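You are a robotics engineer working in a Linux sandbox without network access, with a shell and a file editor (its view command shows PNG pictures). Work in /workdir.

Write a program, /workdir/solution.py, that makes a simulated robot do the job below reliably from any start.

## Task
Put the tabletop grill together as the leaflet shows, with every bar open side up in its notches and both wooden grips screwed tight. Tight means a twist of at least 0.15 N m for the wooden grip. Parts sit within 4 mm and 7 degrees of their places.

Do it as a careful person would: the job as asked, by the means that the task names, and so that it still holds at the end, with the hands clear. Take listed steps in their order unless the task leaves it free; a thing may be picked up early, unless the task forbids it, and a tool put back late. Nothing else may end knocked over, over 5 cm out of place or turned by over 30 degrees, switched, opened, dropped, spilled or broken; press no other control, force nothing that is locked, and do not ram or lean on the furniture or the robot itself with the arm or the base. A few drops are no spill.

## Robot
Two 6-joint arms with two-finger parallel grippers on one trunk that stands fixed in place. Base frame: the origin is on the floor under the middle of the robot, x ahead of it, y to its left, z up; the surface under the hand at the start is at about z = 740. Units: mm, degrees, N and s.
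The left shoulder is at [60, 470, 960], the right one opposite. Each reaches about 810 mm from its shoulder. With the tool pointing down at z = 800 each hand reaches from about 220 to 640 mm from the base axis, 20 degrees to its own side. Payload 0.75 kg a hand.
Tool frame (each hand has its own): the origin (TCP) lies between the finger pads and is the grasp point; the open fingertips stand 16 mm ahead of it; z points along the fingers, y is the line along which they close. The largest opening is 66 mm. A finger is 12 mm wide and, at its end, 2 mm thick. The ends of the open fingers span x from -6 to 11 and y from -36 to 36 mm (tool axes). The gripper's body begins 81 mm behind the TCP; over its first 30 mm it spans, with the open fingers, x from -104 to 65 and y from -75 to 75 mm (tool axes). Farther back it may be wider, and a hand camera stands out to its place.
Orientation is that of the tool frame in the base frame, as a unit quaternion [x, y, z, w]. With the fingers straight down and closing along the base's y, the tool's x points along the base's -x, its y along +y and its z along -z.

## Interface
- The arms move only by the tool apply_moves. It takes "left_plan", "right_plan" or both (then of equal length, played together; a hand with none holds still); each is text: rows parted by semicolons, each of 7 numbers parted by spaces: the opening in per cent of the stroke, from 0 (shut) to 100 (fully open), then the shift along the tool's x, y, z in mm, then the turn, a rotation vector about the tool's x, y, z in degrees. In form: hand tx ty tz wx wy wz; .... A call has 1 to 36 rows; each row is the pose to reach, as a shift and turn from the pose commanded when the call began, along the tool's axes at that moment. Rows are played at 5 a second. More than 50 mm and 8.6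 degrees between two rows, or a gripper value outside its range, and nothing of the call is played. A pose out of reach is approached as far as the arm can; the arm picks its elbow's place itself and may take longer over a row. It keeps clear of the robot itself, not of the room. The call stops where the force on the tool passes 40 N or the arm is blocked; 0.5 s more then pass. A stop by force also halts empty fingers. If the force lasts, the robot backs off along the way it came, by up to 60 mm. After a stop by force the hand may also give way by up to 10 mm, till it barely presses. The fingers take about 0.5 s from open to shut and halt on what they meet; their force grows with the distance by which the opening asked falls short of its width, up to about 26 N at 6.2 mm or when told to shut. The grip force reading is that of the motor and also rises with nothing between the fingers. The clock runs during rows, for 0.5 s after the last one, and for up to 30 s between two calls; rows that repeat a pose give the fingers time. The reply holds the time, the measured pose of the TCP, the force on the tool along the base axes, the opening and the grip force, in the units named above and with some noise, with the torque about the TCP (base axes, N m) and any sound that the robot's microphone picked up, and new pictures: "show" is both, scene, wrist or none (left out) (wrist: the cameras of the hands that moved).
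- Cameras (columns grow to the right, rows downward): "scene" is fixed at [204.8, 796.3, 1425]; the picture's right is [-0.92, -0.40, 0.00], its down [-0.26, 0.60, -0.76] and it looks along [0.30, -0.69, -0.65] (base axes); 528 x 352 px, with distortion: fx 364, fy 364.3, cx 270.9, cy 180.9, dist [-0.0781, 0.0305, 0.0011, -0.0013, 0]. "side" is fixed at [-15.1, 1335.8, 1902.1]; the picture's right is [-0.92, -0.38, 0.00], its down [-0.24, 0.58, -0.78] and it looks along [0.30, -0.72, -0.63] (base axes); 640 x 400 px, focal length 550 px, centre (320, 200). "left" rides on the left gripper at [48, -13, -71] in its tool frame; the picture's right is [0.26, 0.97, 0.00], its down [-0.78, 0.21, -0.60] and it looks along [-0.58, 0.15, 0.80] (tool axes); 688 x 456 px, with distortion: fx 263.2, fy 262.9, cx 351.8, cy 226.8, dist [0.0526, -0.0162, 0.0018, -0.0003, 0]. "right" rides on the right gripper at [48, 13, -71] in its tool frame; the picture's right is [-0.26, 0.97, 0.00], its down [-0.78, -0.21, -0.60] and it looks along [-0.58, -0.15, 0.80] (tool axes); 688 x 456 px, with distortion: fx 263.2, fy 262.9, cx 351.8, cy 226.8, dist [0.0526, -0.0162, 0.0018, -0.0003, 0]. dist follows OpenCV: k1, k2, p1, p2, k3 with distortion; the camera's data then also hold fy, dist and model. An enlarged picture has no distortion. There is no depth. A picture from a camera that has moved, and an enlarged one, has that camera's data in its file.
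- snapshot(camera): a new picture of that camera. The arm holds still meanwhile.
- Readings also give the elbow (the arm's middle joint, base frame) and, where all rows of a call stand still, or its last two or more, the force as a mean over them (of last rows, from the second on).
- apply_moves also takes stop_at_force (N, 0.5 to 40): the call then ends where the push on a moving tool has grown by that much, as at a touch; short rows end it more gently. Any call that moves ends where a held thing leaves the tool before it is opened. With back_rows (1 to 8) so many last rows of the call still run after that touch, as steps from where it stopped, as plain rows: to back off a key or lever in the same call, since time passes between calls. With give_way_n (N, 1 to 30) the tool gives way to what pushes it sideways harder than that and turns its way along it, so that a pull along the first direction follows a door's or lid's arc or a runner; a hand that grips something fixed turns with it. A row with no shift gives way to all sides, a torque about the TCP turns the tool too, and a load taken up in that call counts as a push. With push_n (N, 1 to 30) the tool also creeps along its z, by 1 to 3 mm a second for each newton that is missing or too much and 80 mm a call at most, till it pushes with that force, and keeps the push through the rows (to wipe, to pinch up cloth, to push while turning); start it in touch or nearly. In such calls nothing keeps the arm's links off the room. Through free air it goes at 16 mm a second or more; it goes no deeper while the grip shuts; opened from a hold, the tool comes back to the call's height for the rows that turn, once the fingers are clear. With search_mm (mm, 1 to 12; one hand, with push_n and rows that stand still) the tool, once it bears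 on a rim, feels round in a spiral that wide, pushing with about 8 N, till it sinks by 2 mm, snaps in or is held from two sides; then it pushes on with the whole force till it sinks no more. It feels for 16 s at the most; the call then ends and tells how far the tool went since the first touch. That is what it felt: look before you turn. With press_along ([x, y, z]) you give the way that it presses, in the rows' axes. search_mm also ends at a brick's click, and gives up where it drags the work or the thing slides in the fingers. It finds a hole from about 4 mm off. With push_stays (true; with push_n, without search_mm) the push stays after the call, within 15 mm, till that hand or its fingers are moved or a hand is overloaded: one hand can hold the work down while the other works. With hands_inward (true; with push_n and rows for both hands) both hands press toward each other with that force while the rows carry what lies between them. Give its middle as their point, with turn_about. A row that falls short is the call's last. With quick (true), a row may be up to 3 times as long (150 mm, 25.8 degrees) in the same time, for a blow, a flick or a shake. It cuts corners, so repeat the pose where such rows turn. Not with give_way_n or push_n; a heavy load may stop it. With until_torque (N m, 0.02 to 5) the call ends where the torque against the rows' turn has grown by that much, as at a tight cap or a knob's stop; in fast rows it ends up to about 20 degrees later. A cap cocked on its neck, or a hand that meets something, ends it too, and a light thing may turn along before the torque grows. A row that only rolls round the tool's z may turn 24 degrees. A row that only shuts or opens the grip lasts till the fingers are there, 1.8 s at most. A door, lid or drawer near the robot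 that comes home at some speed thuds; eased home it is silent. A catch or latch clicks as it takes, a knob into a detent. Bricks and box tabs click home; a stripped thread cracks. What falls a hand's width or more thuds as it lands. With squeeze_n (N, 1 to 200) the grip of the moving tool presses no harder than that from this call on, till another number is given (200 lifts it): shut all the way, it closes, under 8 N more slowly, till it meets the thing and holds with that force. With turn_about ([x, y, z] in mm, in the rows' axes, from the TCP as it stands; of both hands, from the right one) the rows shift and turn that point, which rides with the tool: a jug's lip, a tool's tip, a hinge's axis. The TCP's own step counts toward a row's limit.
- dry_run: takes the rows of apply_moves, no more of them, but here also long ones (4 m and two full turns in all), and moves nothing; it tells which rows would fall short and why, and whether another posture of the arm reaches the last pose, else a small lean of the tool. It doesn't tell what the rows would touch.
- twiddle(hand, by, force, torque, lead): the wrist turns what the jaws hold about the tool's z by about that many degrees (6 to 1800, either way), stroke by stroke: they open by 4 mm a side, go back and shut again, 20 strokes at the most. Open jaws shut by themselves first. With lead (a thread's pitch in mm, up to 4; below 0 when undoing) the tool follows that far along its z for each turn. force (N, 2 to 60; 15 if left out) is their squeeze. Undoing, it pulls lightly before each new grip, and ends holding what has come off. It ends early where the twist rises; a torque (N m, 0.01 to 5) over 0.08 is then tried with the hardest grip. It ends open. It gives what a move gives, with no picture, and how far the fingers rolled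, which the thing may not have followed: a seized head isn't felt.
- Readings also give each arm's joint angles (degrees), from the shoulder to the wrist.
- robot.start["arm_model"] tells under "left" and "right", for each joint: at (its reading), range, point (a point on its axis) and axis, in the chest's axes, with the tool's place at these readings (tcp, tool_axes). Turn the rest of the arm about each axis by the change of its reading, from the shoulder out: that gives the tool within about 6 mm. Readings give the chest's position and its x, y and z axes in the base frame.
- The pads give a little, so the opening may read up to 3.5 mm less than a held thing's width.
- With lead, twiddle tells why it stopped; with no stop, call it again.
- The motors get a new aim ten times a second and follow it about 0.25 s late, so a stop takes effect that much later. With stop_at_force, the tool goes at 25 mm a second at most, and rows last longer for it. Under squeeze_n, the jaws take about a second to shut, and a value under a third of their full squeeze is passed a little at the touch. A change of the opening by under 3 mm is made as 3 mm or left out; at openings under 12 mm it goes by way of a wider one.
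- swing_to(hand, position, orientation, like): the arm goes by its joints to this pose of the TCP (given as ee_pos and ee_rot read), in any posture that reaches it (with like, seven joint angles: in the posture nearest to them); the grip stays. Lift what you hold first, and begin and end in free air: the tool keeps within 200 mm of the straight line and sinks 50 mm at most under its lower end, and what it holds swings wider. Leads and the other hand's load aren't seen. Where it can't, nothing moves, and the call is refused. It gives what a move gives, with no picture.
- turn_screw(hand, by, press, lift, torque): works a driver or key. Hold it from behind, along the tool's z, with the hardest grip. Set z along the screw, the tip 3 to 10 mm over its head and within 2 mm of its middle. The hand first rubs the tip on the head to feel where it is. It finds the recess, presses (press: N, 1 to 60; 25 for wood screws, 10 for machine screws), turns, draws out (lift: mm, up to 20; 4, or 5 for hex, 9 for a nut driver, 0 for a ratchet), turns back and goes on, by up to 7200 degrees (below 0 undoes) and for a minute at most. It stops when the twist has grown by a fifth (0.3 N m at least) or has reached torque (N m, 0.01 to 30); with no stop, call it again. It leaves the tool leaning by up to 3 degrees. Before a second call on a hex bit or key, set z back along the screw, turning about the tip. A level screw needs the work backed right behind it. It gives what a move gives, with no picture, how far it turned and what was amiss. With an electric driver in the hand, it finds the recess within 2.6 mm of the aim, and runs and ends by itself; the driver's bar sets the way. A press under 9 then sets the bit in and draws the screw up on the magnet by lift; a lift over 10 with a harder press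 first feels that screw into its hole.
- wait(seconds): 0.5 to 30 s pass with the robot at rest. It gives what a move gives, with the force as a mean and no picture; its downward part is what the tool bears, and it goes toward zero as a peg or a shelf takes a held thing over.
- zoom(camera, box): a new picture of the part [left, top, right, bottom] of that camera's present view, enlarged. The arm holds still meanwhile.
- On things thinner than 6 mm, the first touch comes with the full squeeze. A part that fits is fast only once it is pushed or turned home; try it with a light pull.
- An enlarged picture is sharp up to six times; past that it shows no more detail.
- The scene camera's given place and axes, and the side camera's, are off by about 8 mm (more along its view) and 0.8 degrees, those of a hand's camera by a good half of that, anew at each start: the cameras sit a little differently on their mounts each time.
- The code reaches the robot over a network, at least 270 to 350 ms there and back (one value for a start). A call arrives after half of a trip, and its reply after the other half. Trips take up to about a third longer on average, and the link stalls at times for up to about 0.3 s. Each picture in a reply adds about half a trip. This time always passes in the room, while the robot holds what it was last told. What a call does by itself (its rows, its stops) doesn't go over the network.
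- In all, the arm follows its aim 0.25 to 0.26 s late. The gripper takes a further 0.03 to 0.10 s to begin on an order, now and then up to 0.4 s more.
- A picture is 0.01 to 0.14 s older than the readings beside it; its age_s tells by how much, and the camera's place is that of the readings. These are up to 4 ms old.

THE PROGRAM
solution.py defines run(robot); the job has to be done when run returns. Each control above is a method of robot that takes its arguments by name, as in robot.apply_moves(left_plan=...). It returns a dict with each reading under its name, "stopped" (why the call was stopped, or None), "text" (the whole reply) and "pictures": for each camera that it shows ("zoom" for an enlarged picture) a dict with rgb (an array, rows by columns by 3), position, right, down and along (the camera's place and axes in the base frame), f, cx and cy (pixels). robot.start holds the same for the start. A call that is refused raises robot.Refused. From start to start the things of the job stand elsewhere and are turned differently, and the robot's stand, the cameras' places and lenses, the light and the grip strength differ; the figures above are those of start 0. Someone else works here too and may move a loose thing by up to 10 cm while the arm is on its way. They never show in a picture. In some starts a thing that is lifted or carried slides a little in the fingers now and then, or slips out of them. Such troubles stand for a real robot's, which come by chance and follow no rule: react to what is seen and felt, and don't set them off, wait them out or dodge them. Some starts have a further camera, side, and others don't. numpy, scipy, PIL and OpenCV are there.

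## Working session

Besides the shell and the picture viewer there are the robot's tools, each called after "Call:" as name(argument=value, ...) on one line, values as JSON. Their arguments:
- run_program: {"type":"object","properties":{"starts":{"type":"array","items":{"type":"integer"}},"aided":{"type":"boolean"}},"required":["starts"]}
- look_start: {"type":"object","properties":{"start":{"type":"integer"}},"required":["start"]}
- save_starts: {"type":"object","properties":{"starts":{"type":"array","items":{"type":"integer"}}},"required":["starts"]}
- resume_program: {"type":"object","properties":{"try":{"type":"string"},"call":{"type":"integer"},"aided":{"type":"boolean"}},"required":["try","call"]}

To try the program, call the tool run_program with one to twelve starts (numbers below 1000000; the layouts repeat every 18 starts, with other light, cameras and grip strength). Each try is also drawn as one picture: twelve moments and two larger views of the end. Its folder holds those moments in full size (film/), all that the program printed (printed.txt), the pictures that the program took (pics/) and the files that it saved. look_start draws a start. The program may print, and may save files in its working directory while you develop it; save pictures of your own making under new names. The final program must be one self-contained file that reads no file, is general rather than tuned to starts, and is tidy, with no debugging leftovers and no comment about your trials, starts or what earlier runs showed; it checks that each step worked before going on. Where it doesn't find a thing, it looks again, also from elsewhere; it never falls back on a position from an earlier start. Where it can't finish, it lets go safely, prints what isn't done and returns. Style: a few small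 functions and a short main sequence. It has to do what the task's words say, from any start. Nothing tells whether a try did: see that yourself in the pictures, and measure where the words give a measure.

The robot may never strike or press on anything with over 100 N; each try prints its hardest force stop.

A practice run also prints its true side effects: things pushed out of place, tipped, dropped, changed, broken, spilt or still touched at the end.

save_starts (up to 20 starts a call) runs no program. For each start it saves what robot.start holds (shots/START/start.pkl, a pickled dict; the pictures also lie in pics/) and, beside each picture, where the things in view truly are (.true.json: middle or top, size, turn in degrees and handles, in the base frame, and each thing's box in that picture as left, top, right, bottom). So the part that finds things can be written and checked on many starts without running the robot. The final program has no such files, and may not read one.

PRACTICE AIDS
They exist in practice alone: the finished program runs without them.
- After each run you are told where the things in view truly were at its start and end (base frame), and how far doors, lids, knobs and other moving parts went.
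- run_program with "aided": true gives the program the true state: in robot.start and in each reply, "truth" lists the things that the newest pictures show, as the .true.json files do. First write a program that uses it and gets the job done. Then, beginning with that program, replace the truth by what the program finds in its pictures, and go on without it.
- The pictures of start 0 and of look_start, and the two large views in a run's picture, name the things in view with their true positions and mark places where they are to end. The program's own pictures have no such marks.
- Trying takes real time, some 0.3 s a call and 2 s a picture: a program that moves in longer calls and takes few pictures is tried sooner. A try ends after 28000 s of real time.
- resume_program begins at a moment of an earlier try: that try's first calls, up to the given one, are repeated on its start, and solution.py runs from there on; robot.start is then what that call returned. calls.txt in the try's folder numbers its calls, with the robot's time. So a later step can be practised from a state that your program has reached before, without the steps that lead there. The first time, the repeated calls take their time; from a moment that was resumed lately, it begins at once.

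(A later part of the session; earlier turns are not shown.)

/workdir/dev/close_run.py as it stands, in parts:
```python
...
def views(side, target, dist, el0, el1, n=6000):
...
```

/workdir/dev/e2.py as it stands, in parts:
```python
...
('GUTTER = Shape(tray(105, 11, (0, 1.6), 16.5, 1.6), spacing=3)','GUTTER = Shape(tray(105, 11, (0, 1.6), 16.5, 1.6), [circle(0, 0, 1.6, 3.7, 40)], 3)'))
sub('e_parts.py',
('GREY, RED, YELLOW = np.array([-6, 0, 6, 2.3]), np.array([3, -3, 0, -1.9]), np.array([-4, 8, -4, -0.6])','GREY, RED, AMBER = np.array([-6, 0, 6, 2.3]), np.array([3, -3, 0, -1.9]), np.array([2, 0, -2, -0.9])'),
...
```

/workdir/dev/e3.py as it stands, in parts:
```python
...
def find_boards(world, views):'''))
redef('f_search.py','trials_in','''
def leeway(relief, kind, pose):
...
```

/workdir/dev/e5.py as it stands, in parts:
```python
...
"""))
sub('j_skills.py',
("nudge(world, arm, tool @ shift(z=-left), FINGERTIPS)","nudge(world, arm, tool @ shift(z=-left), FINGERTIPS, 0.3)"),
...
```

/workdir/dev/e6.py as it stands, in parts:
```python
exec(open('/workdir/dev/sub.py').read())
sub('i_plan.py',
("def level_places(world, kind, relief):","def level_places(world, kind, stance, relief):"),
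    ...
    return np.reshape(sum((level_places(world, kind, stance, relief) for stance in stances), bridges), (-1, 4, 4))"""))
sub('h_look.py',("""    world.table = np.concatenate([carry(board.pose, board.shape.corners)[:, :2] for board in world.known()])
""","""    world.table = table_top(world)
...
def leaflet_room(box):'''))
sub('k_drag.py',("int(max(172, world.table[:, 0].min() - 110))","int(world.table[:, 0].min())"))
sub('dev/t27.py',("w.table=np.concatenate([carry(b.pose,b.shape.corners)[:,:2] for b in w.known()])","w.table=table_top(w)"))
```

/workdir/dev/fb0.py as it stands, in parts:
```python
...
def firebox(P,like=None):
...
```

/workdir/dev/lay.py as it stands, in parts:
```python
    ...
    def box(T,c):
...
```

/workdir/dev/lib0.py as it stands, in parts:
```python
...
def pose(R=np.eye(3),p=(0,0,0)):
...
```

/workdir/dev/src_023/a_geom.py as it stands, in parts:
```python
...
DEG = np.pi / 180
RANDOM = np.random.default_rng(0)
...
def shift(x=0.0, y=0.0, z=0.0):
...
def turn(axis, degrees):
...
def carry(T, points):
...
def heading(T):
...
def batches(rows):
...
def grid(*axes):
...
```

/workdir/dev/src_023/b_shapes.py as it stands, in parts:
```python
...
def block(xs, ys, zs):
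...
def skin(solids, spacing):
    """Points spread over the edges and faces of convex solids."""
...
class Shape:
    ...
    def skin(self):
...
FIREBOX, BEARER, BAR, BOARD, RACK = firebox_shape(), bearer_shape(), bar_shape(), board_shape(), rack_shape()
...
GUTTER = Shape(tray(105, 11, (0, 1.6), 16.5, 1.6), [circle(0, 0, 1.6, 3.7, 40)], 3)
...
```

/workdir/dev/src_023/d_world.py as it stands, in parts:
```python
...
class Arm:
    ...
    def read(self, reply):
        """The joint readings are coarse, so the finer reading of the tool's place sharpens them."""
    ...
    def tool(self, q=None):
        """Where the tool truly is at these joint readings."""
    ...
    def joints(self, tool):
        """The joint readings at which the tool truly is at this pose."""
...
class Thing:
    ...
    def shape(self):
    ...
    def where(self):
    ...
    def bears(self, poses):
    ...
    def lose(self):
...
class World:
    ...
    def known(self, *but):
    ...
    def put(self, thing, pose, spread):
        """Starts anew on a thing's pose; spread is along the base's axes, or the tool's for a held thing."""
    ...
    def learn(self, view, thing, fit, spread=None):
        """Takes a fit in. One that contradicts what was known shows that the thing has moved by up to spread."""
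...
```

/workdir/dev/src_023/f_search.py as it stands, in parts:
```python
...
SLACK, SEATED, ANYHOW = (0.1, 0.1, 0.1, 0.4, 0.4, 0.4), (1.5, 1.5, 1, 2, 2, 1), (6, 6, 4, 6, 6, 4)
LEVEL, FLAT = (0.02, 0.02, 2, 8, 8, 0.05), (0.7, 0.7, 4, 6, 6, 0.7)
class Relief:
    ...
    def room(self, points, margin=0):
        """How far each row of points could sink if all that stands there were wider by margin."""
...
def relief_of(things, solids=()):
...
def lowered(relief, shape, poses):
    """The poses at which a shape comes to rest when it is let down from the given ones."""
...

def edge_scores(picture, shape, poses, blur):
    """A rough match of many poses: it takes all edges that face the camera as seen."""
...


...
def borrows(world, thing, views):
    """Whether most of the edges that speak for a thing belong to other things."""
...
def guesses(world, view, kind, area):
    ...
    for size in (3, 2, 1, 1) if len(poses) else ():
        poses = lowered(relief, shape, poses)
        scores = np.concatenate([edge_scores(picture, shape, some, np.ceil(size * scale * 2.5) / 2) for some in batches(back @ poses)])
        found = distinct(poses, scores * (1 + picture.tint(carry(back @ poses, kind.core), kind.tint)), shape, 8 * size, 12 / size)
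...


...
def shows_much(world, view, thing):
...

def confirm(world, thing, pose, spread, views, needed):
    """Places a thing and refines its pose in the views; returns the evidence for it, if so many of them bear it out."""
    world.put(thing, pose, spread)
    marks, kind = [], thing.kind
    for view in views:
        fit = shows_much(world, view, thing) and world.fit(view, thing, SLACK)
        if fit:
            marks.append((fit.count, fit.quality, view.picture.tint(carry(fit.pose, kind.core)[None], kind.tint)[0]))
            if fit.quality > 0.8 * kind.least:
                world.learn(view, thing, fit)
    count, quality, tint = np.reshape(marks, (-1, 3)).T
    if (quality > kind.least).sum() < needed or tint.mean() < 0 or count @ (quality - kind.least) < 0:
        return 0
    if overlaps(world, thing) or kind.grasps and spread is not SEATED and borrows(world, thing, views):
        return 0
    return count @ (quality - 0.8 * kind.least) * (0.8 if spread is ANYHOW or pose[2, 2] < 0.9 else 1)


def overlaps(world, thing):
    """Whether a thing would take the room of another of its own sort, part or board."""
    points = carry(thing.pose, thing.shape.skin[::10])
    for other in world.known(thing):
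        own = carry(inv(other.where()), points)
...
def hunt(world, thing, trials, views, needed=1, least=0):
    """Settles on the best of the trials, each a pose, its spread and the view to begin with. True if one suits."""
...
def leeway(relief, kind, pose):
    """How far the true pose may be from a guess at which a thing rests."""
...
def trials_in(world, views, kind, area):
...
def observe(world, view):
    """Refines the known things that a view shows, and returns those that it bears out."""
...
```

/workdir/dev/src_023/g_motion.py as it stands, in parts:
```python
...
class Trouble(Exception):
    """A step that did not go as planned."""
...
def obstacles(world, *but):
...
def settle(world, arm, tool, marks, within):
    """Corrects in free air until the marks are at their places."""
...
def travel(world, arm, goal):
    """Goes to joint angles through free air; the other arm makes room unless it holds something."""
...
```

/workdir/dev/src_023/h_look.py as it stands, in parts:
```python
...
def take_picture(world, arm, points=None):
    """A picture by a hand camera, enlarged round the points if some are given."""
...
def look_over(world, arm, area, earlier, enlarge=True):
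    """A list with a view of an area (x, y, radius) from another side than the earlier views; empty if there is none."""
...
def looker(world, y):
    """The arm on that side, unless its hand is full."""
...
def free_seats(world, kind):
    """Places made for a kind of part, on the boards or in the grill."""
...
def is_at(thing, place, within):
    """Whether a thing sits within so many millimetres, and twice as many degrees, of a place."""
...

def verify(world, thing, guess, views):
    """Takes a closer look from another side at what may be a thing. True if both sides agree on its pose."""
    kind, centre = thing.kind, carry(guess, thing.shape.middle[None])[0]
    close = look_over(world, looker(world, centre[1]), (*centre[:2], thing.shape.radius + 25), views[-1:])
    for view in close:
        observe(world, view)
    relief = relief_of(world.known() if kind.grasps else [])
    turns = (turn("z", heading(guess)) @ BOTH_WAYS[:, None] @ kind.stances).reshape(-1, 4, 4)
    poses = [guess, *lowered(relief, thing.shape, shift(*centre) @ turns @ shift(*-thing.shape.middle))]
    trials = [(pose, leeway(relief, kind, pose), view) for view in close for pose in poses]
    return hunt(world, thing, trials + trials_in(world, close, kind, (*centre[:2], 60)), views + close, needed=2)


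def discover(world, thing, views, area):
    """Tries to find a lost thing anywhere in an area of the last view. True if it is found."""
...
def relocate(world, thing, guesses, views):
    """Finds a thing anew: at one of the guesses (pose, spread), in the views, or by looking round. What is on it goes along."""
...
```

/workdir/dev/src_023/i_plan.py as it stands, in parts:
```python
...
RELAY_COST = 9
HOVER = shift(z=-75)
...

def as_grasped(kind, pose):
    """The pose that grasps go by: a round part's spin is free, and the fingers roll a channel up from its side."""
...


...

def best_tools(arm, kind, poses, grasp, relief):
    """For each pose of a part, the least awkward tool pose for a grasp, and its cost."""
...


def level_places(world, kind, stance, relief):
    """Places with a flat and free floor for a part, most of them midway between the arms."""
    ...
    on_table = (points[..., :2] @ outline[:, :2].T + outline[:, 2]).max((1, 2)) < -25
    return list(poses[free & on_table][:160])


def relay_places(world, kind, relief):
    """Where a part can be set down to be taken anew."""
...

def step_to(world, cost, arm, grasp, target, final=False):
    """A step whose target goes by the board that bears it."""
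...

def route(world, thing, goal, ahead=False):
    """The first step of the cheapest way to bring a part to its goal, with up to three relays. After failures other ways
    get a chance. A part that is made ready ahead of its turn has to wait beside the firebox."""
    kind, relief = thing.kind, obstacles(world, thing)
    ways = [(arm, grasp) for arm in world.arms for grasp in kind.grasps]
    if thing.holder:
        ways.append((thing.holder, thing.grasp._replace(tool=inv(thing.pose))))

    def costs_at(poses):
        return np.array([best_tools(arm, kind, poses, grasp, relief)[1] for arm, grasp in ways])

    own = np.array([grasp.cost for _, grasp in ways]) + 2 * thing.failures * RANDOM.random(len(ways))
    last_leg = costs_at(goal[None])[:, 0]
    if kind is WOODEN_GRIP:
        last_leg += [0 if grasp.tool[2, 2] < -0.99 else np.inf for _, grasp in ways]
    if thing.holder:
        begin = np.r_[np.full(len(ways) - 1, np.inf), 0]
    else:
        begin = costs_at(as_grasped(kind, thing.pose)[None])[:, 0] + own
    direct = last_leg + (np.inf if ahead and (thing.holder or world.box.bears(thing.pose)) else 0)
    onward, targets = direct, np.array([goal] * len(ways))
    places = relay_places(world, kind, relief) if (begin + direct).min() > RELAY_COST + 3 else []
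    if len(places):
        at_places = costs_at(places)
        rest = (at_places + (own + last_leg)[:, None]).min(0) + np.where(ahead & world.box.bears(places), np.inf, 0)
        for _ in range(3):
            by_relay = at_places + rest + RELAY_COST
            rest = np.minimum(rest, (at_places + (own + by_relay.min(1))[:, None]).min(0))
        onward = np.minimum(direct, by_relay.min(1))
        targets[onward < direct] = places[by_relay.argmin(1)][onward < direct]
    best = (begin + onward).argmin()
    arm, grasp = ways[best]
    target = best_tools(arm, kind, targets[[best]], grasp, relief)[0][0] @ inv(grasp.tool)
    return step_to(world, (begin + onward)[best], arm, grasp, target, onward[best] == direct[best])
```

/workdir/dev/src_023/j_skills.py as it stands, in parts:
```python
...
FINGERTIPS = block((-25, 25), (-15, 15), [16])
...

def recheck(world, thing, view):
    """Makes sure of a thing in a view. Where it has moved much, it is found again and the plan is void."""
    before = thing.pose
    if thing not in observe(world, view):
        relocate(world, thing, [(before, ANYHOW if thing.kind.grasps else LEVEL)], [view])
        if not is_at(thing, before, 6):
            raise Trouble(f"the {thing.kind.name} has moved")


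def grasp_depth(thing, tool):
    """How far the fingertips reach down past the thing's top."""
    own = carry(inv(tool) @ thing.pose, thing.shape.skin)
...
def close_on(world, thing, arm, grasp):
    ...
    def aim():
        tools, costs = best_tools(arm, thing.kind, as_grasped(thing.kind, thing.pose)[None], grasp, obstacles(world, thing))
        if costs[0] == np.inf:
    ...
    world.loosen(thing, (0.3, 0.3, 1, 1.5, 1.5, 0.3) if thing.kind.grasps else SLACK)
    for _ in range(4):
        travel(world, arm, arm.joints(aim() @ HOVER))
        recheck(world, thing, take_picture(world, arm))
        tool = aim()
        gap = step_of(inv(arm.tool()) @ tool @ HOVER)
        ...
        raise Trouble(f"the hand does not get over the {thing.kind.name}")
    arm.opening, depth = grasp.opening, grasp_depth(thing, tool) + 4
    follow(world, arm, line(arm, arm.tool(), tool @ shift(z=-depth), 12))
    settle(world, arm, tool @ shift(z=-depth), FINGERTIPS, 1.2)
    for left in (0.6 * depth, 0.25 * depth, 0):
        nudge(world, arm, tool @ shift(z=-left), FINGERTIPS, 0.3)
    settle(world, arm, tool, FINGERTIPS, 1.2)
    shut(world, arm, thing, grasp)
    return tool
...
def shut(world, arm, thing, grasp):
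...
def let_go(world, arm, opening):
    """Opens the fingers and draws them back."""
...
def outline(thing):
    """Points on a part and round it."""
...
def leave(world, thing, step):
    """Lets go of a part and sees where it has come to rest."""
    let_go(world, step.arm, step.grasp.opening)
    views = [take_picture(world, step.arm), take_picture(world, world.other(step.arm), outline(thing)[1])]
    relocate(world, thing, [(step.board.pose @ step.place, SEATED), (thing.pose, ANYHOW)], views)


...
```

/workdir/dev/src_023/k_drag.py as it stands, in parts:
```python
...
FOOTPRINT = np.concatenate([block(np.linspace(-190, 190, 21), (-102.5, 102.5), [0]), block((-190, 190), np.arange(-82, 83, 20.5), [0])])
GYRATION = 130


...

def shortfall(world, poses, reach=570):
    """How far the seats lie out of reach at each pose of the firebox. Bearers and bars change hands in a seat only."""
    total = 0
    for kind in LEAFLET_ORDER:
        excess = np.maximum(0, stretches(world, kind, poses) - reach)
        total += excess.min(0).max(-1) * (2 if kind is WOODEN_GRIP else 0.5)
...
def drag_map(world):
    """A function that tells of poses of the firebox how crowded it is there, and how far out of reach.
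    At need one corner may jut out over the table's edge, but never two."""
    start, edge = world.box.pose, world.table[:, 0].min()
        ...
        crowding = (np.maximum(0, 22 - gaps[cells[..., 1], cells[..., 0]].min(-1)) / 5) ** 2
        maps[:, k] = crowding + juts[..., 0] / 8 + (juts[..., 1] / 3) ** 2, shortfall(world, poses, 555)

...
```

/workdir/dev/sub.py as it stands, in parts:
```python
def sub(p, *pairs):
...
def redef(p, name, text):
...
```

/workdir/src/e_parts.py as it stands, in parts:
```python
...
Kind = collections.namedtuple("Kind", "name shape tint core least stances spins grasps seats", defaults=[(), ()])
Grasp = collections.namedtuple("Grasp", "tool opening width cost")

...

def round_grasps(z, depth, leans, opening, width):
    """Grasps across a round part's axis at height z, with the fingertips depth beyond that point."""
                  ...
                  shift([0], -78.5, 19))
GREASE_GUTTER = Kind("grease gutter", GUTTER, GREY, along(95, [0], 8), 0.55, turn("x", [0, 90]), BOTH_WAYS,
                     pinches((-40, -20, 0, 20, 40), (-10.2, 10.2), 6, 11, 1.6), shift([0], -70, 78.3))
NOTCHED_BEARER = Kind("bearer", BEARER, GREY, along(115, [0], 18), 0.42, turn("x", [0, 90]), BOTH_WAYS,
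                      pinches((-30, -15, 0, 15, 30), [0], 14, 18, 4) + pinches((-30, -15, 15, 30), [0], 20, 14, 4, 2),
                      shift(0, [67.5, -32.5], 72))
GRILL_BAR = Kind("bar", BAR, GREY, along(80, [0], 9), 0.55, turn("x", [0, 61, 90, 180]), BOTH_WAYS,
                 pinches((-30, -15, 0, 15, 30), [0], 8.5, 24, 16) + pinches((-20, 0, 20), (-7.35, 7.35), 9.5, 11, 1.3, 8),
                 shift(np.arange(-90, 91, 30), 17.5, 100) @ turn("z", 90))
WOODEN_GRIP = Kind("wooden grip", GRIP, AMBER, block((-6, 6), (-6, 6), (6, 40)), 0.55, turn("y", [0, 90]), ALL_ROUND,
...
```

View /workdir/pics/m.png

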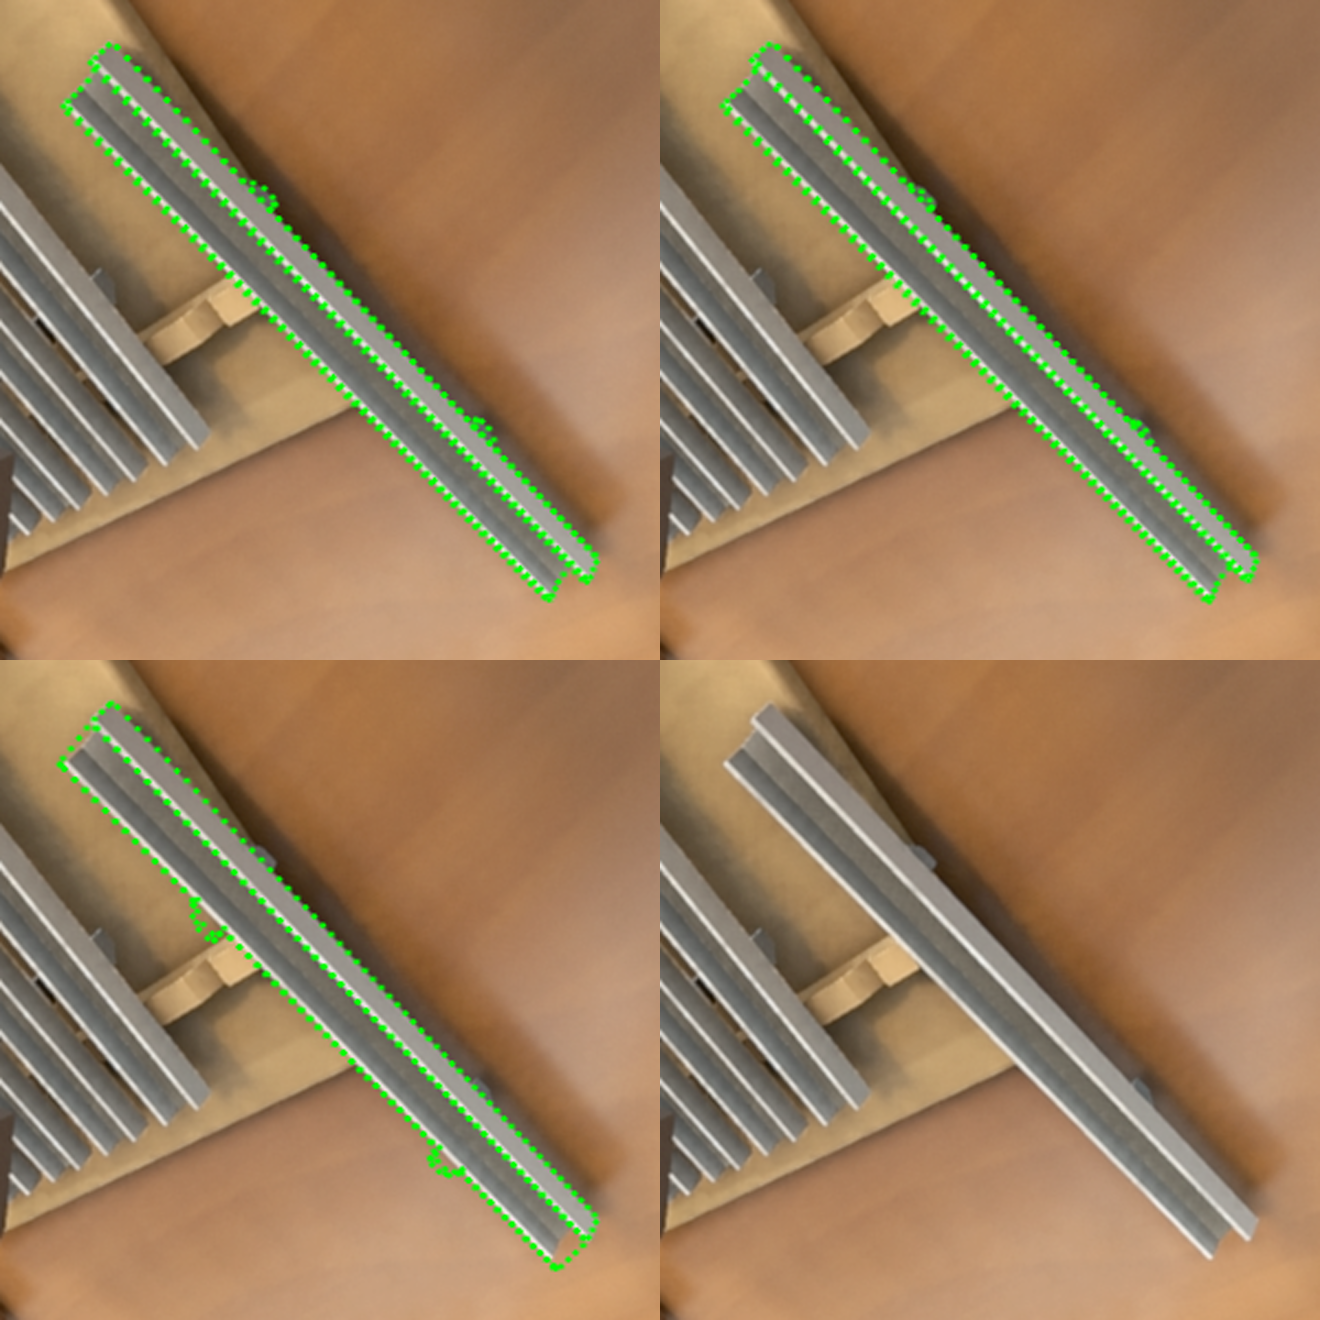

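```bash
cd /workdir/dev; cat > p1.py <<'E'
exec(open('sub.py').read())
# ---- parts
sub('e_parts.py',
('''Grasp = collections.namedtuple("Grasp", "tool opening width cost")''','''Grasp = collections.namedtuple("Grasp", "tool opening width cost sink", defaults=[0])'''),
('''def round_grasps(''','''def floor_pinches(shape, rolls):
    """Grasps from above across a long part that has rolled over. The fingertips sink until they touch what it lies on."""
    grasps = []
    for roll in rolls:
        points = carry(turn("x", roll), shape.skin)
        ys = points[abs(points[:, 0]) < 25, 1]
        floor, width = turn("x", -roll) @ shift(0, (ys.min() + ys.max()) / 2, points[:, 2].min()), np.ptp(ys)
        grasps += [grasp._replace(tool=floor @ grasp.tool, sink=2.5) for grasp in pinches((-15, 15), [0], 3, round(width) + 9, width, 4)]
    return grasps


def round_grasps('''),
('''0.55, turn("x", [0, 90]), BOTH_WAYS,
                     pinches((-40, -20, 0, 20, 40), (-10.2, 10.2), 6, 11, 1.6), shift([0], -70, 78.3))''',
'''0.55, turn("x", [0, 90, 180]), BOTH_WAYS,
                     pinches((-40, -20, 0, 20, 40), (-10.2, 10.2), 6, 11, 1.6) + floor_pinches(GUTTER, (90, -90, 180)),
                     shift([0], -70, 78.3))'''),
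('''[0], 20, 14, 4, 2),
                      shift(0, [67.5''','''[0], 20, 14, 4, 2)
                      + floor_pinches(BEARER, (90, -90)), shift(0, [67.5'''),
('''9.5, 11, 1.3, 8),
                 shift(np.arange''','''9.5, 11, 1.3, 8)
                 + floor_pinches(BAR, (61, -61, 90, -90, 180)), shift(np.arange'''))
# ---- search
sub('f_search.py',
('''def edge_scores(''','''def settled(relief, shape, poses):
    """As lowered, but a long part also tips along its length until its middle lies lowest."""
    pitches = np.arange(-30, 31, 2) if shape.high[0] > 50 else np.zeros(1)
    points = carry(poses, shape.skin[::1 + len(shape.skin) // 200])
    pivots = shift(*carry(poses, shape.middle[None])[:, 0].T) @ turn("z", heading(poses))
    rooms, levers = relief.room(points[..., None, :]), carry(inv(pivots), points)[..., 0]
    sinks = np.array([(rooms - levers * np.tan(pitch * DEG)).min(1) - 0.02 * abs(pitch) for pitch in pitches])
    return shift(z=-sinks.max(0)) @ pivots @ turn("y", pitches[sinks.argmax(0)]) @ inv(pivots) @ poses


def settled_in_sight(relief, shape, poses, eye):
    """Resting poses whose middles stay about on the lines of sight to those of the given ones."""
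    for _ in range(2):
        before, after = (carry(T, shape.middle[None])[:, 0] for T in (poses, settled(relief, shape, poses)))
        poses = shift(*((eye - before) * ((after - before) / (eye - before))[:, 2:]).T) @ poses
    return settled(relief, shape, poses)


def edge_scores('''),
('''        poses = lowered(relief, shape, poses)
''','''        poses = np.concatenate([settled_in_sight(relief, shape, some, inv(back)[:3, 3]) for some in batches(poses)])
'''))
redef('f_search.py','confirm','''
def confirm(world, thing, pose, spread, views, needed):
    """Places a thing and refines its pose in the views; returns the evidence for it, if so many of them bear it out.
    Close views count most. A pose that is unusual, or in the air, counts less."""
    world.put(thing, pose, spread)
    marks, kind = [], thing.kind
    for view in views:
        fit = shows_much(world, view, thing) and world.fit(view, thing, SLACK)
        if fit:
            tint = view.picture.tint(carry(fit.pose, kind.core)[None], kind.tint)[0]
            marks.append((fit.count, fit.quality, tint, view.picture.focal[0] / norm(fit.pose[:3, 3])))
            if fit.quality > 0.8 * kind.least:
                world.learn(view, thing, fit)
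    count, quality, tint, scale = np.reshape(marks, (-1, 4)).T
    if (quality > kind.least).sum() < needed or tint.mean() < 0 or count @ (quality - kind.least) < 0 or overlaps(world, thing):
        return 0
    evidence = (count * scale / scale.mean()) @ (quality - 0.8 * kind.least)
    if not kind.grasps or spread is SEATED:
        return evidence
    floats = relief_of(world.known(thing)).room(carry(thing.pose, thing.shape.skin), 2) > 3
    return 0 if borrows(world, thing, views) else evidence * 0.9 ** sum([spread is ANYHOW, pose[2, 2] < 0.8, floats, floats])
''')
# ---- look
redef('h_look.py','verify','''
def verify(world, thing, guess, views):
    """Takes two closer looks from other sides at what may be a thing. True if two views agree on its pose."""
    kind, centre, close = thing.kind, carry(guess, thing.shape.middle[None])[0], []
    for _ in range(2):
        for view in look_over(world, looker(world, centre[1]), (*centre[:2], thing.shape.radius + 25), views[-1:] + close):
            close.append(view)
            observe(world, view)
    relief = relief_of(world.known() if kind.grasps else [])
    turns = (turn("z", heading(guess)) @ BOTH_WAYS[:, None] @ kind.stances).reshape(-1, 4, 4)
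    poses = [guess, *settled(relief, thing.shape, shift(*centre) @ turns @ shift(*-thing.shape.middle))]
    trials = [(pose, leeway(relief, kind, pose), view) for view in close[:1] for pose in poses]
    return hunt(world, thing, trials + trials_in(world, close, kind, (*centre[:2], 60)), close + views, needed=2)
''')
# ---- plan
redef('i_plan.py','as_grasped','''
def as_grasped(kind, poses, grasp):
    """The poses and the grasp to go by in taking parts that all lie the same way up. A round part's spin is free.
    A thin wall that lies over is taken at a slant, and the fingers roll it up as they shut."""
    up = poses[0, 2, :3]
    lean = np.degrees(np.arctan2(up[1], up[2]))
    if kind.spins is ALL_ROUND and up[2] < 0.95:
        return poses @ turn("z", np.degrees(np.arctan2(up[1], up[0]))), grasp
    if grasp.width < 5 and 46 < abs(lean) < 130:
        y, z = (grasp.tool @ shift(4, 0, 16))[1:3, 3]
        wall, depth = shift(0, abs(y) * np.sign(lean), (z + kind.shape.high[2]) / 2), kind.shape.high[2] - z
        opening = round(depth * np.tan(min(44, abs(lean) - 46) * DEG) + grasp.width + 7.5)
        return poses @ wall @ turn("x", 46 * np.sign(lean) - lean) @ inv(wall), grasp._replace(opening=opening)
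    return poses, grasp
''')
sub('i_plan.py',
('''def best_tools(arm, kind, poses, grasp, relief):''','''def best_tools(arm, kind, poses, grasp, relief):'''),
('''    return list(poses[free & on_table][:160])
''','''    return poses[free & on_table][:160]


def bridges(world, kind, stance, relief):
    """Places for a long part across the firebox's rim."""
    x, yaw, flip = grid(np.arange(-60, 61, 30), (70, 90, 110), (0, 180))
    spots = [*shift(x, 17.5) @ turn("z", yaw + flip), *shift(0, [0, 17.5, 35] * 2) @ turn("z", [0, 180] * 3)]
    corners = carry(stance, kind.shape.corners)
    poses = world.box.pose @ spots[:None if kind is NOTCHED_BEARER else len(x)] @ shift(0, -corners[:, 1].mean(), 95 - corners[:, 2].min())
    return (poses @ stance)[relief.room(carry(poses @ stance, kind.shape.skin), 3) > -2]
'''))
redef('i_plan.py','relay_places','''
def relay_places(world, thing, relief):
    """Where a part can be set down to be taken anew, in groups of one stance each. A channel that lies on its back is
    set down so far over that it falls on its side; a bearer that lies flat is laid where a finger gets under it."""
    kind = thing.kind
    if kind.spins is ALL_ROUND:
        groups = [level_places(world, kind, stance, relief) for stance in kind.stances]
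    elif kind is GRILL_BAR or kind is NOTCHED_BEARER:
        groups = [np.reshape(free_seats(world, kind), (-1, 4, 4))]
    else:
        groups = [level_places(world, kind, ONE_WAY[0], relief)]
    if kind is GREASE_GUTTER:
        groups.append(bridges(world, kind, ONE_WAY[0], relief))
    if thing.where()[2, 2] < 0.65 and kind is NOTCHED_BEARER:
        groups.append(bridges(world, kind, kind.stances[1], relief))
    elif thing.where()[2, 2] < 0.65 and (kind is GRILL_BAR or kind is GREASE_GUTTER):
        groups += [level_places(world, kind, kind.stances[1], relief), shift(z=7) @ level_places(world, kind, turn("x", 125), relief)]
    return [group for group in groups if len(group)]
''')
redef('i_plan.py','route','''
def route(world, thing, goal, ahead=False):
    """The first step of the cheapest way to bring a part to its goal, with up to three relays. After failures other ways
    get a chance. A part that is made ready ahead of its turn has to wait beside the firebox."""
    kind, relief = thing.kind, obstacles(world, thing)
    ways = [(arm, grasp) for arm in world.arms for grasp in kind.grasps]
    if thing.holder:
        ways.append((thing.holder, thing.grasp._replace(tool=inv(thing.pose))))

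    def putting(poses):
        return np.array([best_tools(arm, kind, poses, grasp, relief)[1] for arm, grasp in ways])

    def taking(poses):
        return own[:, None] + [best_tools(arm, kind, *as_grasped(kind, poses, grasp), relief)[1] for arm, grasp in ways]

    own = np.array([grasp.cost for _, grasp in ways]) + 2 * thing.failures * RANDOM.random(len(ways))
    last_leg = putting(goal[None])[:, 0]
    if kind is WOODEN_GRIP:
        last_leg += [0 if grasp.tool[2, 2] < -0.99 else np.inf for _, grasp in ways]
    begin = np.r_[np.full(len(ways) - 1, np.inf), 0] if thing.holder else taking(thing.pose[None])[:, 0]
    direct = last_leg + (np.inf if ahead and (thing.holder or world.box.bears(thing.pose)) else 0)
    onward, targets = direct, np.array([goal] * len(ways))
    groups = relay_places(world, thing, relief) if (begin + direct).min() > RELAY_COST + 3 and begin.min() < np.inf else []
    if groups:
        places, puts = np.concatenate(groups), [putting(group) for group in groups]
        takes = np.hstack([own[:, None] + costs if kind.spins is ALL_ROUND or group[0, 2, 2] > 0.9 else taking(group)
                           for group, costs in zip(groups, puts)])
        rest = (takes + last_leg[:, None]).min(0) + np.where(ahead & world.box.bears(places), np.inf, 0)
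        for _ in range(3):
            by_relay = np.hstack(puts) + rest + RELAY_COST
            rest = np.minimum(rest, (takes + by_relay.min(1, keepdims=True)).min(0))
        onward = np.minimum(direct, by_relay.min(1))
        targets[onward < direct] = places[by_relay.argmin(1)][onward < direct]
    best = (begin + onward).argmin()
    arm, grasp = ways[best]
    target = best_tools(arm, kind, targets[[best]], grasp, relief)[0][0] @ inv(grasp.tool)
    return step_to(world, (begin + onward)[best], arm, grasp, target, onward[best] == direct[best])
''')
# ---- skills
redef('j_skills.py','recheck','''
def recheck(world, thing, view):
    """Makes sure of a thing in a view, or else in an enlarged one. Where it has moved much, it is found again and the plan is void."""
    before = thing.pose
    if thing not in observe(world, view):
        view = take_picture(world, view.arm, outline(thing)[1])
        if thing not in observe(world, view):
            relocate(world, thing, [(before, ANYHOW if thing.kind.grasps else LEVEL)], [view])
            if not is_at(thing, before, 6):
                raise Trouble(f"the {thing.kind.name} has moved")
''')
sub('j_skills.py',
('''as_grasped(thing.kind, thing.pose)[None], grasp, obstacles''','''*as_grasped(thing.kind, thing.pose[None], grasp), obstacles'''),
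('''    for _ in range(4):
        travel(world, arm, arm.joints(aim() @ HOVER))
        recheck(world, thing, take_picture(world, arm))
''','''    for again in range(4):
        travel(world, arm, arm.joints(aim() @ HOVER))
        if again:
            observe(world, take_picture(world, arm))
        else:
            recheck(world, thing, take_picture(world, arm))
'''),
('''    arm.opening, depth = grasp.opening, grasp_depth(thing, tool) + 4
''','''    arm.opening, depth = as_grasped(thing.kind, thing.pose[None], grasp)[1].opening, grasp_depth(thing, tool) + 4
'''),
('''0.25 * depth, 0):''','''0.25 * depth, -grasp.sink):'''),
('''    settle(world, arm, tool, FINGERTIPS, 1.2)
    shut''','''    settle(world, arm, tool @ shift(z=grasp.sink), FINGERTIPS, 1.2)
    shut'''),
('''    let_go(world, step.arm, step.grasp.opening)
''','''    let_go(world, step.arm, step.grasp.opening)
    if step.place[2, 2] < -0.3:
        return thing.lose()
'''))
# ---- drag
sub('k_drag.py',
('''GYRATION = 130
''','''FEET = block((-165, 165), (-77.5, 77.5), [0])
GYRATION = 130
'''),
('''    """How far the seats lie out of reach at each pose of the firebox. Bearers and bars change hands in a seat only."""
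    total = 0
''','''    """How far the seats lie out of reach, and the feet off the table, at each pose of the firebox.
    Bearers and bars change hands in a seat only."""
    total = 2 * np.maximum(0, world.table[:, 0].min() - margin - carry(poses, FEET)[..., 0].min(-1))
'''),
('''def shortfall(world, poses, reach=570):''','''def shortfall(world, poses, margin=0):'''),
('''    total = 2 * np.maximum(0, world.table[:, 0].min() - margin - ''','''    total = 2 * np.maximum(0, world.table[:, 0].min() + margin - 3 - '''),
('''poses) - reach)''','''poses) + margin - 570)'''),
('''shortfall(world, poses, 555)''','''shortfall(world, poses, 15)'''),
('''At need one corner may jut out over the table's edge, but never two.''','''In passing one corner may jut out over the table's edge, but never two.'''))
E
python3 p1.py && cd .. && dev/mk.sh dev/hooks.py && cd dev && (timeout 560 python3 t27.py 130 0 14 10 3 > /tmp/a.txt 2>&1 & timeout 560 python3 t27.py 130 4 6 8 17 2 > /tmp/b.txt 2>&1; wait; cat /tmp/a.txt /tmp/b.txt)
```

```text
2062 solution.py
0 jut 18 475 -> 0 596:72/9 506:36/8 571:60/14 566:36/17 531:72/26 523:84/8 12
14 jut 30 312 -> 23 405:84/0 468:60/1 570:72/18 stuck 7
10 jut 9 310 -> 0 588:84/0 527:36/3 4
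3 jut 8 590 -> 4 591:36/9 603:72/7 571:48/2 586:36/2 stuck 9
4 jut 4 165 -> 0 450:60/0 578:36/5 593:48/23 6
6 jut 1 231 -> 0 459:84/0 580:60/0 478:84/6 576:36/14 8
8 jut -79 137 -> 0 558:84/0 2
17 jut 2 147 -> 0 485:84/1 530:36/5 4
2 jut -68 38 -> 0 576:72/0 2
```

```bash
cd /workdir && wc -l src/*.py && ls dev runs | head -200 && cat dev/mk.sh && cat dev/hooks.py
```

```text
  132 src/a_geom.py
  166 src/b_shapes.py
  137 src/c_vision.py
  219 src/d_world.py
   68 src/e_parts.py
  229 src/f_search.py
  184 src/g_motion.py
  229 src/h_look.py
  132 src/i_plan.py
  202 src/j_skills.py
  114 src/k_drag.py
  131 src/l_job.py
   14 src/z_main.py
 1957 total
dev:
ba0.py
cal.pkl
close_run.py
common.py
e1.py
e2.py
e3.py
e4.py
e5.py
e6.py
fb0.py
fing.py
fits.pkl
hooks.py
hunt0.pkl
hunt1.pkl
lay.py
lg.sh
lib0.py
mk.sh
mont.py
p1.py
parts0.py
plot.py
rp.py
src_018
src_019
src_020
src_023
sub.py
survey_run.py
sv.py
t.py
t1.py
t10.py
t11.py
t12.py
t13.py
t14.py
t15.py
t16.py
t17.py
t18.py
t19.py
t2.py
t20.py
t21.py
t22.py
t23.py
t24.py
t25.py
t26.py
t27.py
t28.py
t29.py
t3.py
t30.py
t31.py
t32.py
t33.py
t34.py
t35.py
t36.py
t37.py
t38.py
t39.py
t4.py
t40.py
t41.py
t42.py
t43.py
t44.py
t45.py
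t46.py
t47.py
t48.py
t49.py
t5.py
t50.py
t51.py
t6.py
t6b.py
t7.py
t8.py
vis0.py
x1.py
x2.py
x3.py

runs:
002_start0
003_start0
004_start0
005_start12
006_start0
007_start11
008_start11
008_start12
009_start11
010_start0
010_start1
010_start2
010_start3
010_start4
010_start5
010_start6
010_start7
010_start8
011_start10
011_start13
011_start14
011_start15
011_start16
011_start17
011_start9
012_start15
012_start16
012_start9
013_start11
014_start11
015_start11
015_start29
016_start1
016_start11
016_start9
017_start1
017_start11
017_start9
018_start19
018_start21
018_start27
018_start30
018_start34
018_start36
020_start38
020_start39
020_start40
020_start41
020_start42
020_start43
020_start44
020_start46
020_start49
020_start50
020_start51
020_start53
022_start11
023_start54
023_start57
023_start60
023_start63
023_start64
023_start68
023_start69
023_start71
#!/bin/bash
# mk.sh [extra files]: solution.py = sources + extras
cd /workdir; cat src/[a-z]_*.py "$@" > solution.py; python3 -c "
import ast;ast.parse(open('/workdir/solution.py').read())"; python3 -m pyflakes solution.py 2>/dev/null | head; wc -l solution.py


# ======== development hooks
import pickle, time, traceback, os
np.set_printoptions(precision=2, suppress=True, linewidth=200)
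LOG = open("log.txt", "w"); MOVES = []; DRAGS = []; STATE = {"n": 0, "t": 0, "pic": 0, "world": None, "cpu": time.process_time()}
def log(*a):
    print(f"[{STATE['n']:4d} {STATE['t']:5.0f}]", *a, file=LOG, flush=True)
def nm(t): return t.kind.name.split()[-1] + str(STATE["world"].things.index(t))
def rel(t):
    w = STATE["world"]
    if t.pose is None: return "lost"
    P = t.where(); c = carry(P, t.shape.middle[None])[0]
    s = f"c={c.round(1)} yaw={heading(P):.1f} tilt={np.degrees(np.arccos(min(1, P[2, 2]))):.1f}"
    if len(t.kind.seats) and w.box.pose is not None:
        st = step_of(inv(w.box.pose @ t.kind.seats[:, None] @ t.kind.spins).reshape(-1, 4, 4) @ P); k = (norm(st[:, 3:], axis=1) + norm(st[:, :3], axis=1) * .1).argmin()
        if norm(st[k, 3:]) < 60: s += f" seat{k // len(t.kind.spins)} {st[k]}"
    return s
class Abort(Exception): pass
class Spy:
    def __init__(self, robot): self.robot = robot; self.start = robot.start; self.Refused = robot.Refused
    def __getattr__(self, name):
        f = getattr(self.robot, name)
        def call(**k):
            if STATE["t"] > 3000 or STATE.get("troubles", 0) > 16: log("ABORT"); raise Abort()
            r = f(**k); STATE["n"] += 1; STATE["t"] = r.get("time", STATE["t"]); STATE["last"] = r
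            if r.get("stopped"): log("STOPPED", name, r["stopped"])
            extra = [l for l in r["text"].splitlines() if l.strip() and not l.startswith(("time", "left_", "right_", "chest", "left joints", "right joints"))]
            if extra and name not in ("snapshot", "zoom"): log("  text", name, extra)
            if "truth" in r and r["truth"]: STATE["truth"] = r["truth"]
            return r
        return call
def wrap(name, before=None, after=None):
    f = globals()[name]
    def g(*a, **k):
        c = before(*a, **k) if before else None
        r = f(*a, **k)
        if after: after(r, c, *a, **k)
        return r
    globals()[name] = g
def draw(world, view, tag):
    pic = view.picture; im = np.ascontiguousarray((255 * (pic.rgb / 255.) ** (1 / 1.4)).astype(np.uint8))
    for t in world.known():
        M = world.relative(view, t)[0]
        for u in pic.project(carry(M, t.shape.points[visible(pic, t.shape, M, world.screens(view, t))])):
            cv2.circle(im, tuple(int(v) for v in np.round(u * 16)), 10, (0, 255, 255) if t.kind.grasps else (0, 255, 0), -1, cv2.LINE_AA, 4)
    cv2.putText(im, f"{view_id(view)} {view.arm.name} {tag}", (4, im.shape[0] - 8), 0, .6, (255, 255, 0), 2)
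    cv2.imwrite(f"v{view_id(view):04d}.jpg", im[..., ::-1], [cv2.IMWRITE_JPEG_QUALITY, 88])
def view_id(view): return view.picture.__dict__.setdefault("n", STATE["n"])
wrap("take_picture", after=lambda r, c, *a, **k: view_id(r))
_fit = World.fit; FITS = {}
def fit_(self, view, thing, spread):
    f = _fit(self, view, thing, spread)
    if f: FITS[thing] = (f, step_of(inv(self.relative(view, thing)[0] @ shift(*thing.shape.middle)) @ f.pose @ shift(*thing.shape.middle)))
    return f
World.fit = fit_
def observed(r, c, world, view, *a):
    log("  see", view_id(view), view.arm.name, f"f{view.picture.focal[0]:.0f}", " ".join(f"{nm(t)}{'' if t in r else '!'}:{f.count}/{f.quality:.2f}/{norm(g[3:]):.1f}" for t, (f, g) in FITS.items() if f.count > 25))
    for t in world.known():
        if t.holder: log("    held", nm(t), step_of(t.pose @ t.grasp.tool), rel(t), "sd", np.sqrt(world.doubt[t.slot, t.slot].diagonal()))
    draw(world, view, "")
wrap("observe", lambda *a: FITS.clear(), observed)
wrap("hunt", after=lambda r, c, w, t, trials, views, **k: (len(trials) and log("  hunt", nm(t), len(trials), rel(t)), r and t.kind.grasps and draw(w, views[-1], "hunt")))
def nudged(r, c, w, arm, tool, marks, *a):
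    e = carry(arm.tool(), marks) - carry(tool, marks); d = arm.tool()[:3, 3] - c
    log("    nudge", arm.name, "moved", d, "err", e.mean(0), f"max {norm(e[:, :2], axis=1).max():.1f} elbow {arm.q[2]:.0f} F", STATE["last"][arm.name + "_ft_force"])
wrap("nudge", lambda w, arm, *a: arm.tool()[:3, 3], nudged)
wrap("insert", lambda w, t, *a: log("insert", nm(t), rel(t)), lambda r, c, w, t, place, *a: log("inserted", round(r, 1), nm(t), step_of(inv(place) @ t.where())))
def followed(r, c, w, arm, path, **k):
    MOVES.append((arm.name, c[0], np.array(path), arm.sense.copy(), arm.aim.copy(), arm.q.copy(), bool(arm.held), k.get("onward", False)))
    if k.get("onward"): return
    e = step_of(inv(arm.tool(path[-1])) @ arm.tool()); log("    move", arm.name, len(path), "err", arm.tool(path[-1])[:3, :3] @ e[3:], f"{norm(e[:3]):.2f}", "dq", arm.q - path[-1], "F", STATE["last"][arm.name + "_ft_force"], "w", arm.width)
wrap("follow", lambda w, arm, path, **k: (arm.q.copy(), arm.sense.copy(), arm.aim.copy()), followed)
wrap("route", after=lambda r, c, w, t, goal, *a: log("route", nm(t), f"{r.cost:.1f}", r.arm.name, step_of(turn("y", 180) @ r.grasp.tool @ shift(4, 0, 16)).round(0), "goal" if r.final else f"relay {(r.board.pose @ r.place)[:3, 3].round()} {r.place[2, 2]:.1f}"))
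wrap("pick", lambda w, t, *a: log("pick", nm(t), rel(t)), lambda r, c, w, t, arm, *a: log("picked w", arm.width, step_of(t.pose @ t.grasp.tool)))
wrap("lower", lambda w, t, *a: log("lower", nm(t)))
wrap("leave", after=lambda r, c, w, t, *a: log("PUT", nm(t), rel(t)))
wrap("relocate", after=lambda r, c, w, t, *a: log("relocated", nm(t), rel(t)))
wrap("find", lambda w, ts: [log("FIND", nm(t), t.last) for t in ts if t.pose is None])
wrap("drag", lambda w, spot, target: (log("DRAG", spot[:2, 3], w.box.pose[:2, 3], heading(w.box.pose).round(1), "to", target[:2, 3], heading(target).round(1)), w.box.pose)[1],
     lambda r, c, w, spot, target: (DRAGS.append((spot, c, target, w.box.pose)), log("DRAGGED", w.box.pose[:2, 3], heading(w.box.pose).round(1), "short", shortfall(w, w.box.pose))))
def rolled(r, c, w, arm, angle, *a, **k):
    seat = min(w.box.pose @ WOODEN_GRIP.seats, key=lambda s: norm((s - arm.tool())[:3, 3])); T = inv(seat) @ arm.tool()
    log("  roll", arm.name, f"{c:.0f}->{arm.q[5] * arm.side:.0f} tcp", T[:3, 3], "w", arm.width, "T", arm.torque[2], "F", STATE["last"][arm.name + "_ft_force"])
wrap("roll", lambda w, arm, *a, **k: arm.q[5] * arm.side, rolled)
wrap("screw_tight", after=lambda r, c, w, t, *a: log("SCREWED", r))
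wrap("verify", lambda w, t, g, *a: log("VERIFY", nm(t), g[:3, 3], g[2, 2].round(2)), lambda r, c, w, t, *a: log("verified", r, rel(t)))
wrap("reexamine", lambda w, t, *a: log("REEXAMINE", nm(t), t.misses, rel(t)))
wrap("inspect", lambda w: log("INSPECT"))
wrap("put_back", lambda w, t: log("PUT_BACK", nm(t)))
wrap("let_go", lambda w, arm, *a: arm.held and log("let_go", rel(arm.held)))
wrap("survey", lambda w: STATE.update(world=w), lambda r, c, w: ([log("FOUND", nm(t), rel(t)) for t in w.things], [log(a.name, a.errors) for a in w.arms], log("edge", w.table[:, 0].min())))
_trouble = Trouble.__init__
def trouble_(self, *a): _trouble(self, *a); log("TROUBLE", *a); STATE["troubles"] = STATE.get("troubles", 0) + 1
Trouble.__init__ = trouble_
_run = run
def run(robot):
    try: _run(Spy(robot))
    except Abort: print("aborted by the development hooks")
    except Exception: log(traceback.format_exc()); raise
    finally:
        pickle.dump(MOVES, open("moves.pkl", "wb")); pickle.dump(DRAGS, open("drags.pkl", "wb")); w = STATE["world"]
        for t in w.things: log("END", nm(t), rel(t))
        for a in w.arms: log(a.name, "trim", *a.trim)
        log("cpu", time.process_time() - STATE["cpu"])
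```

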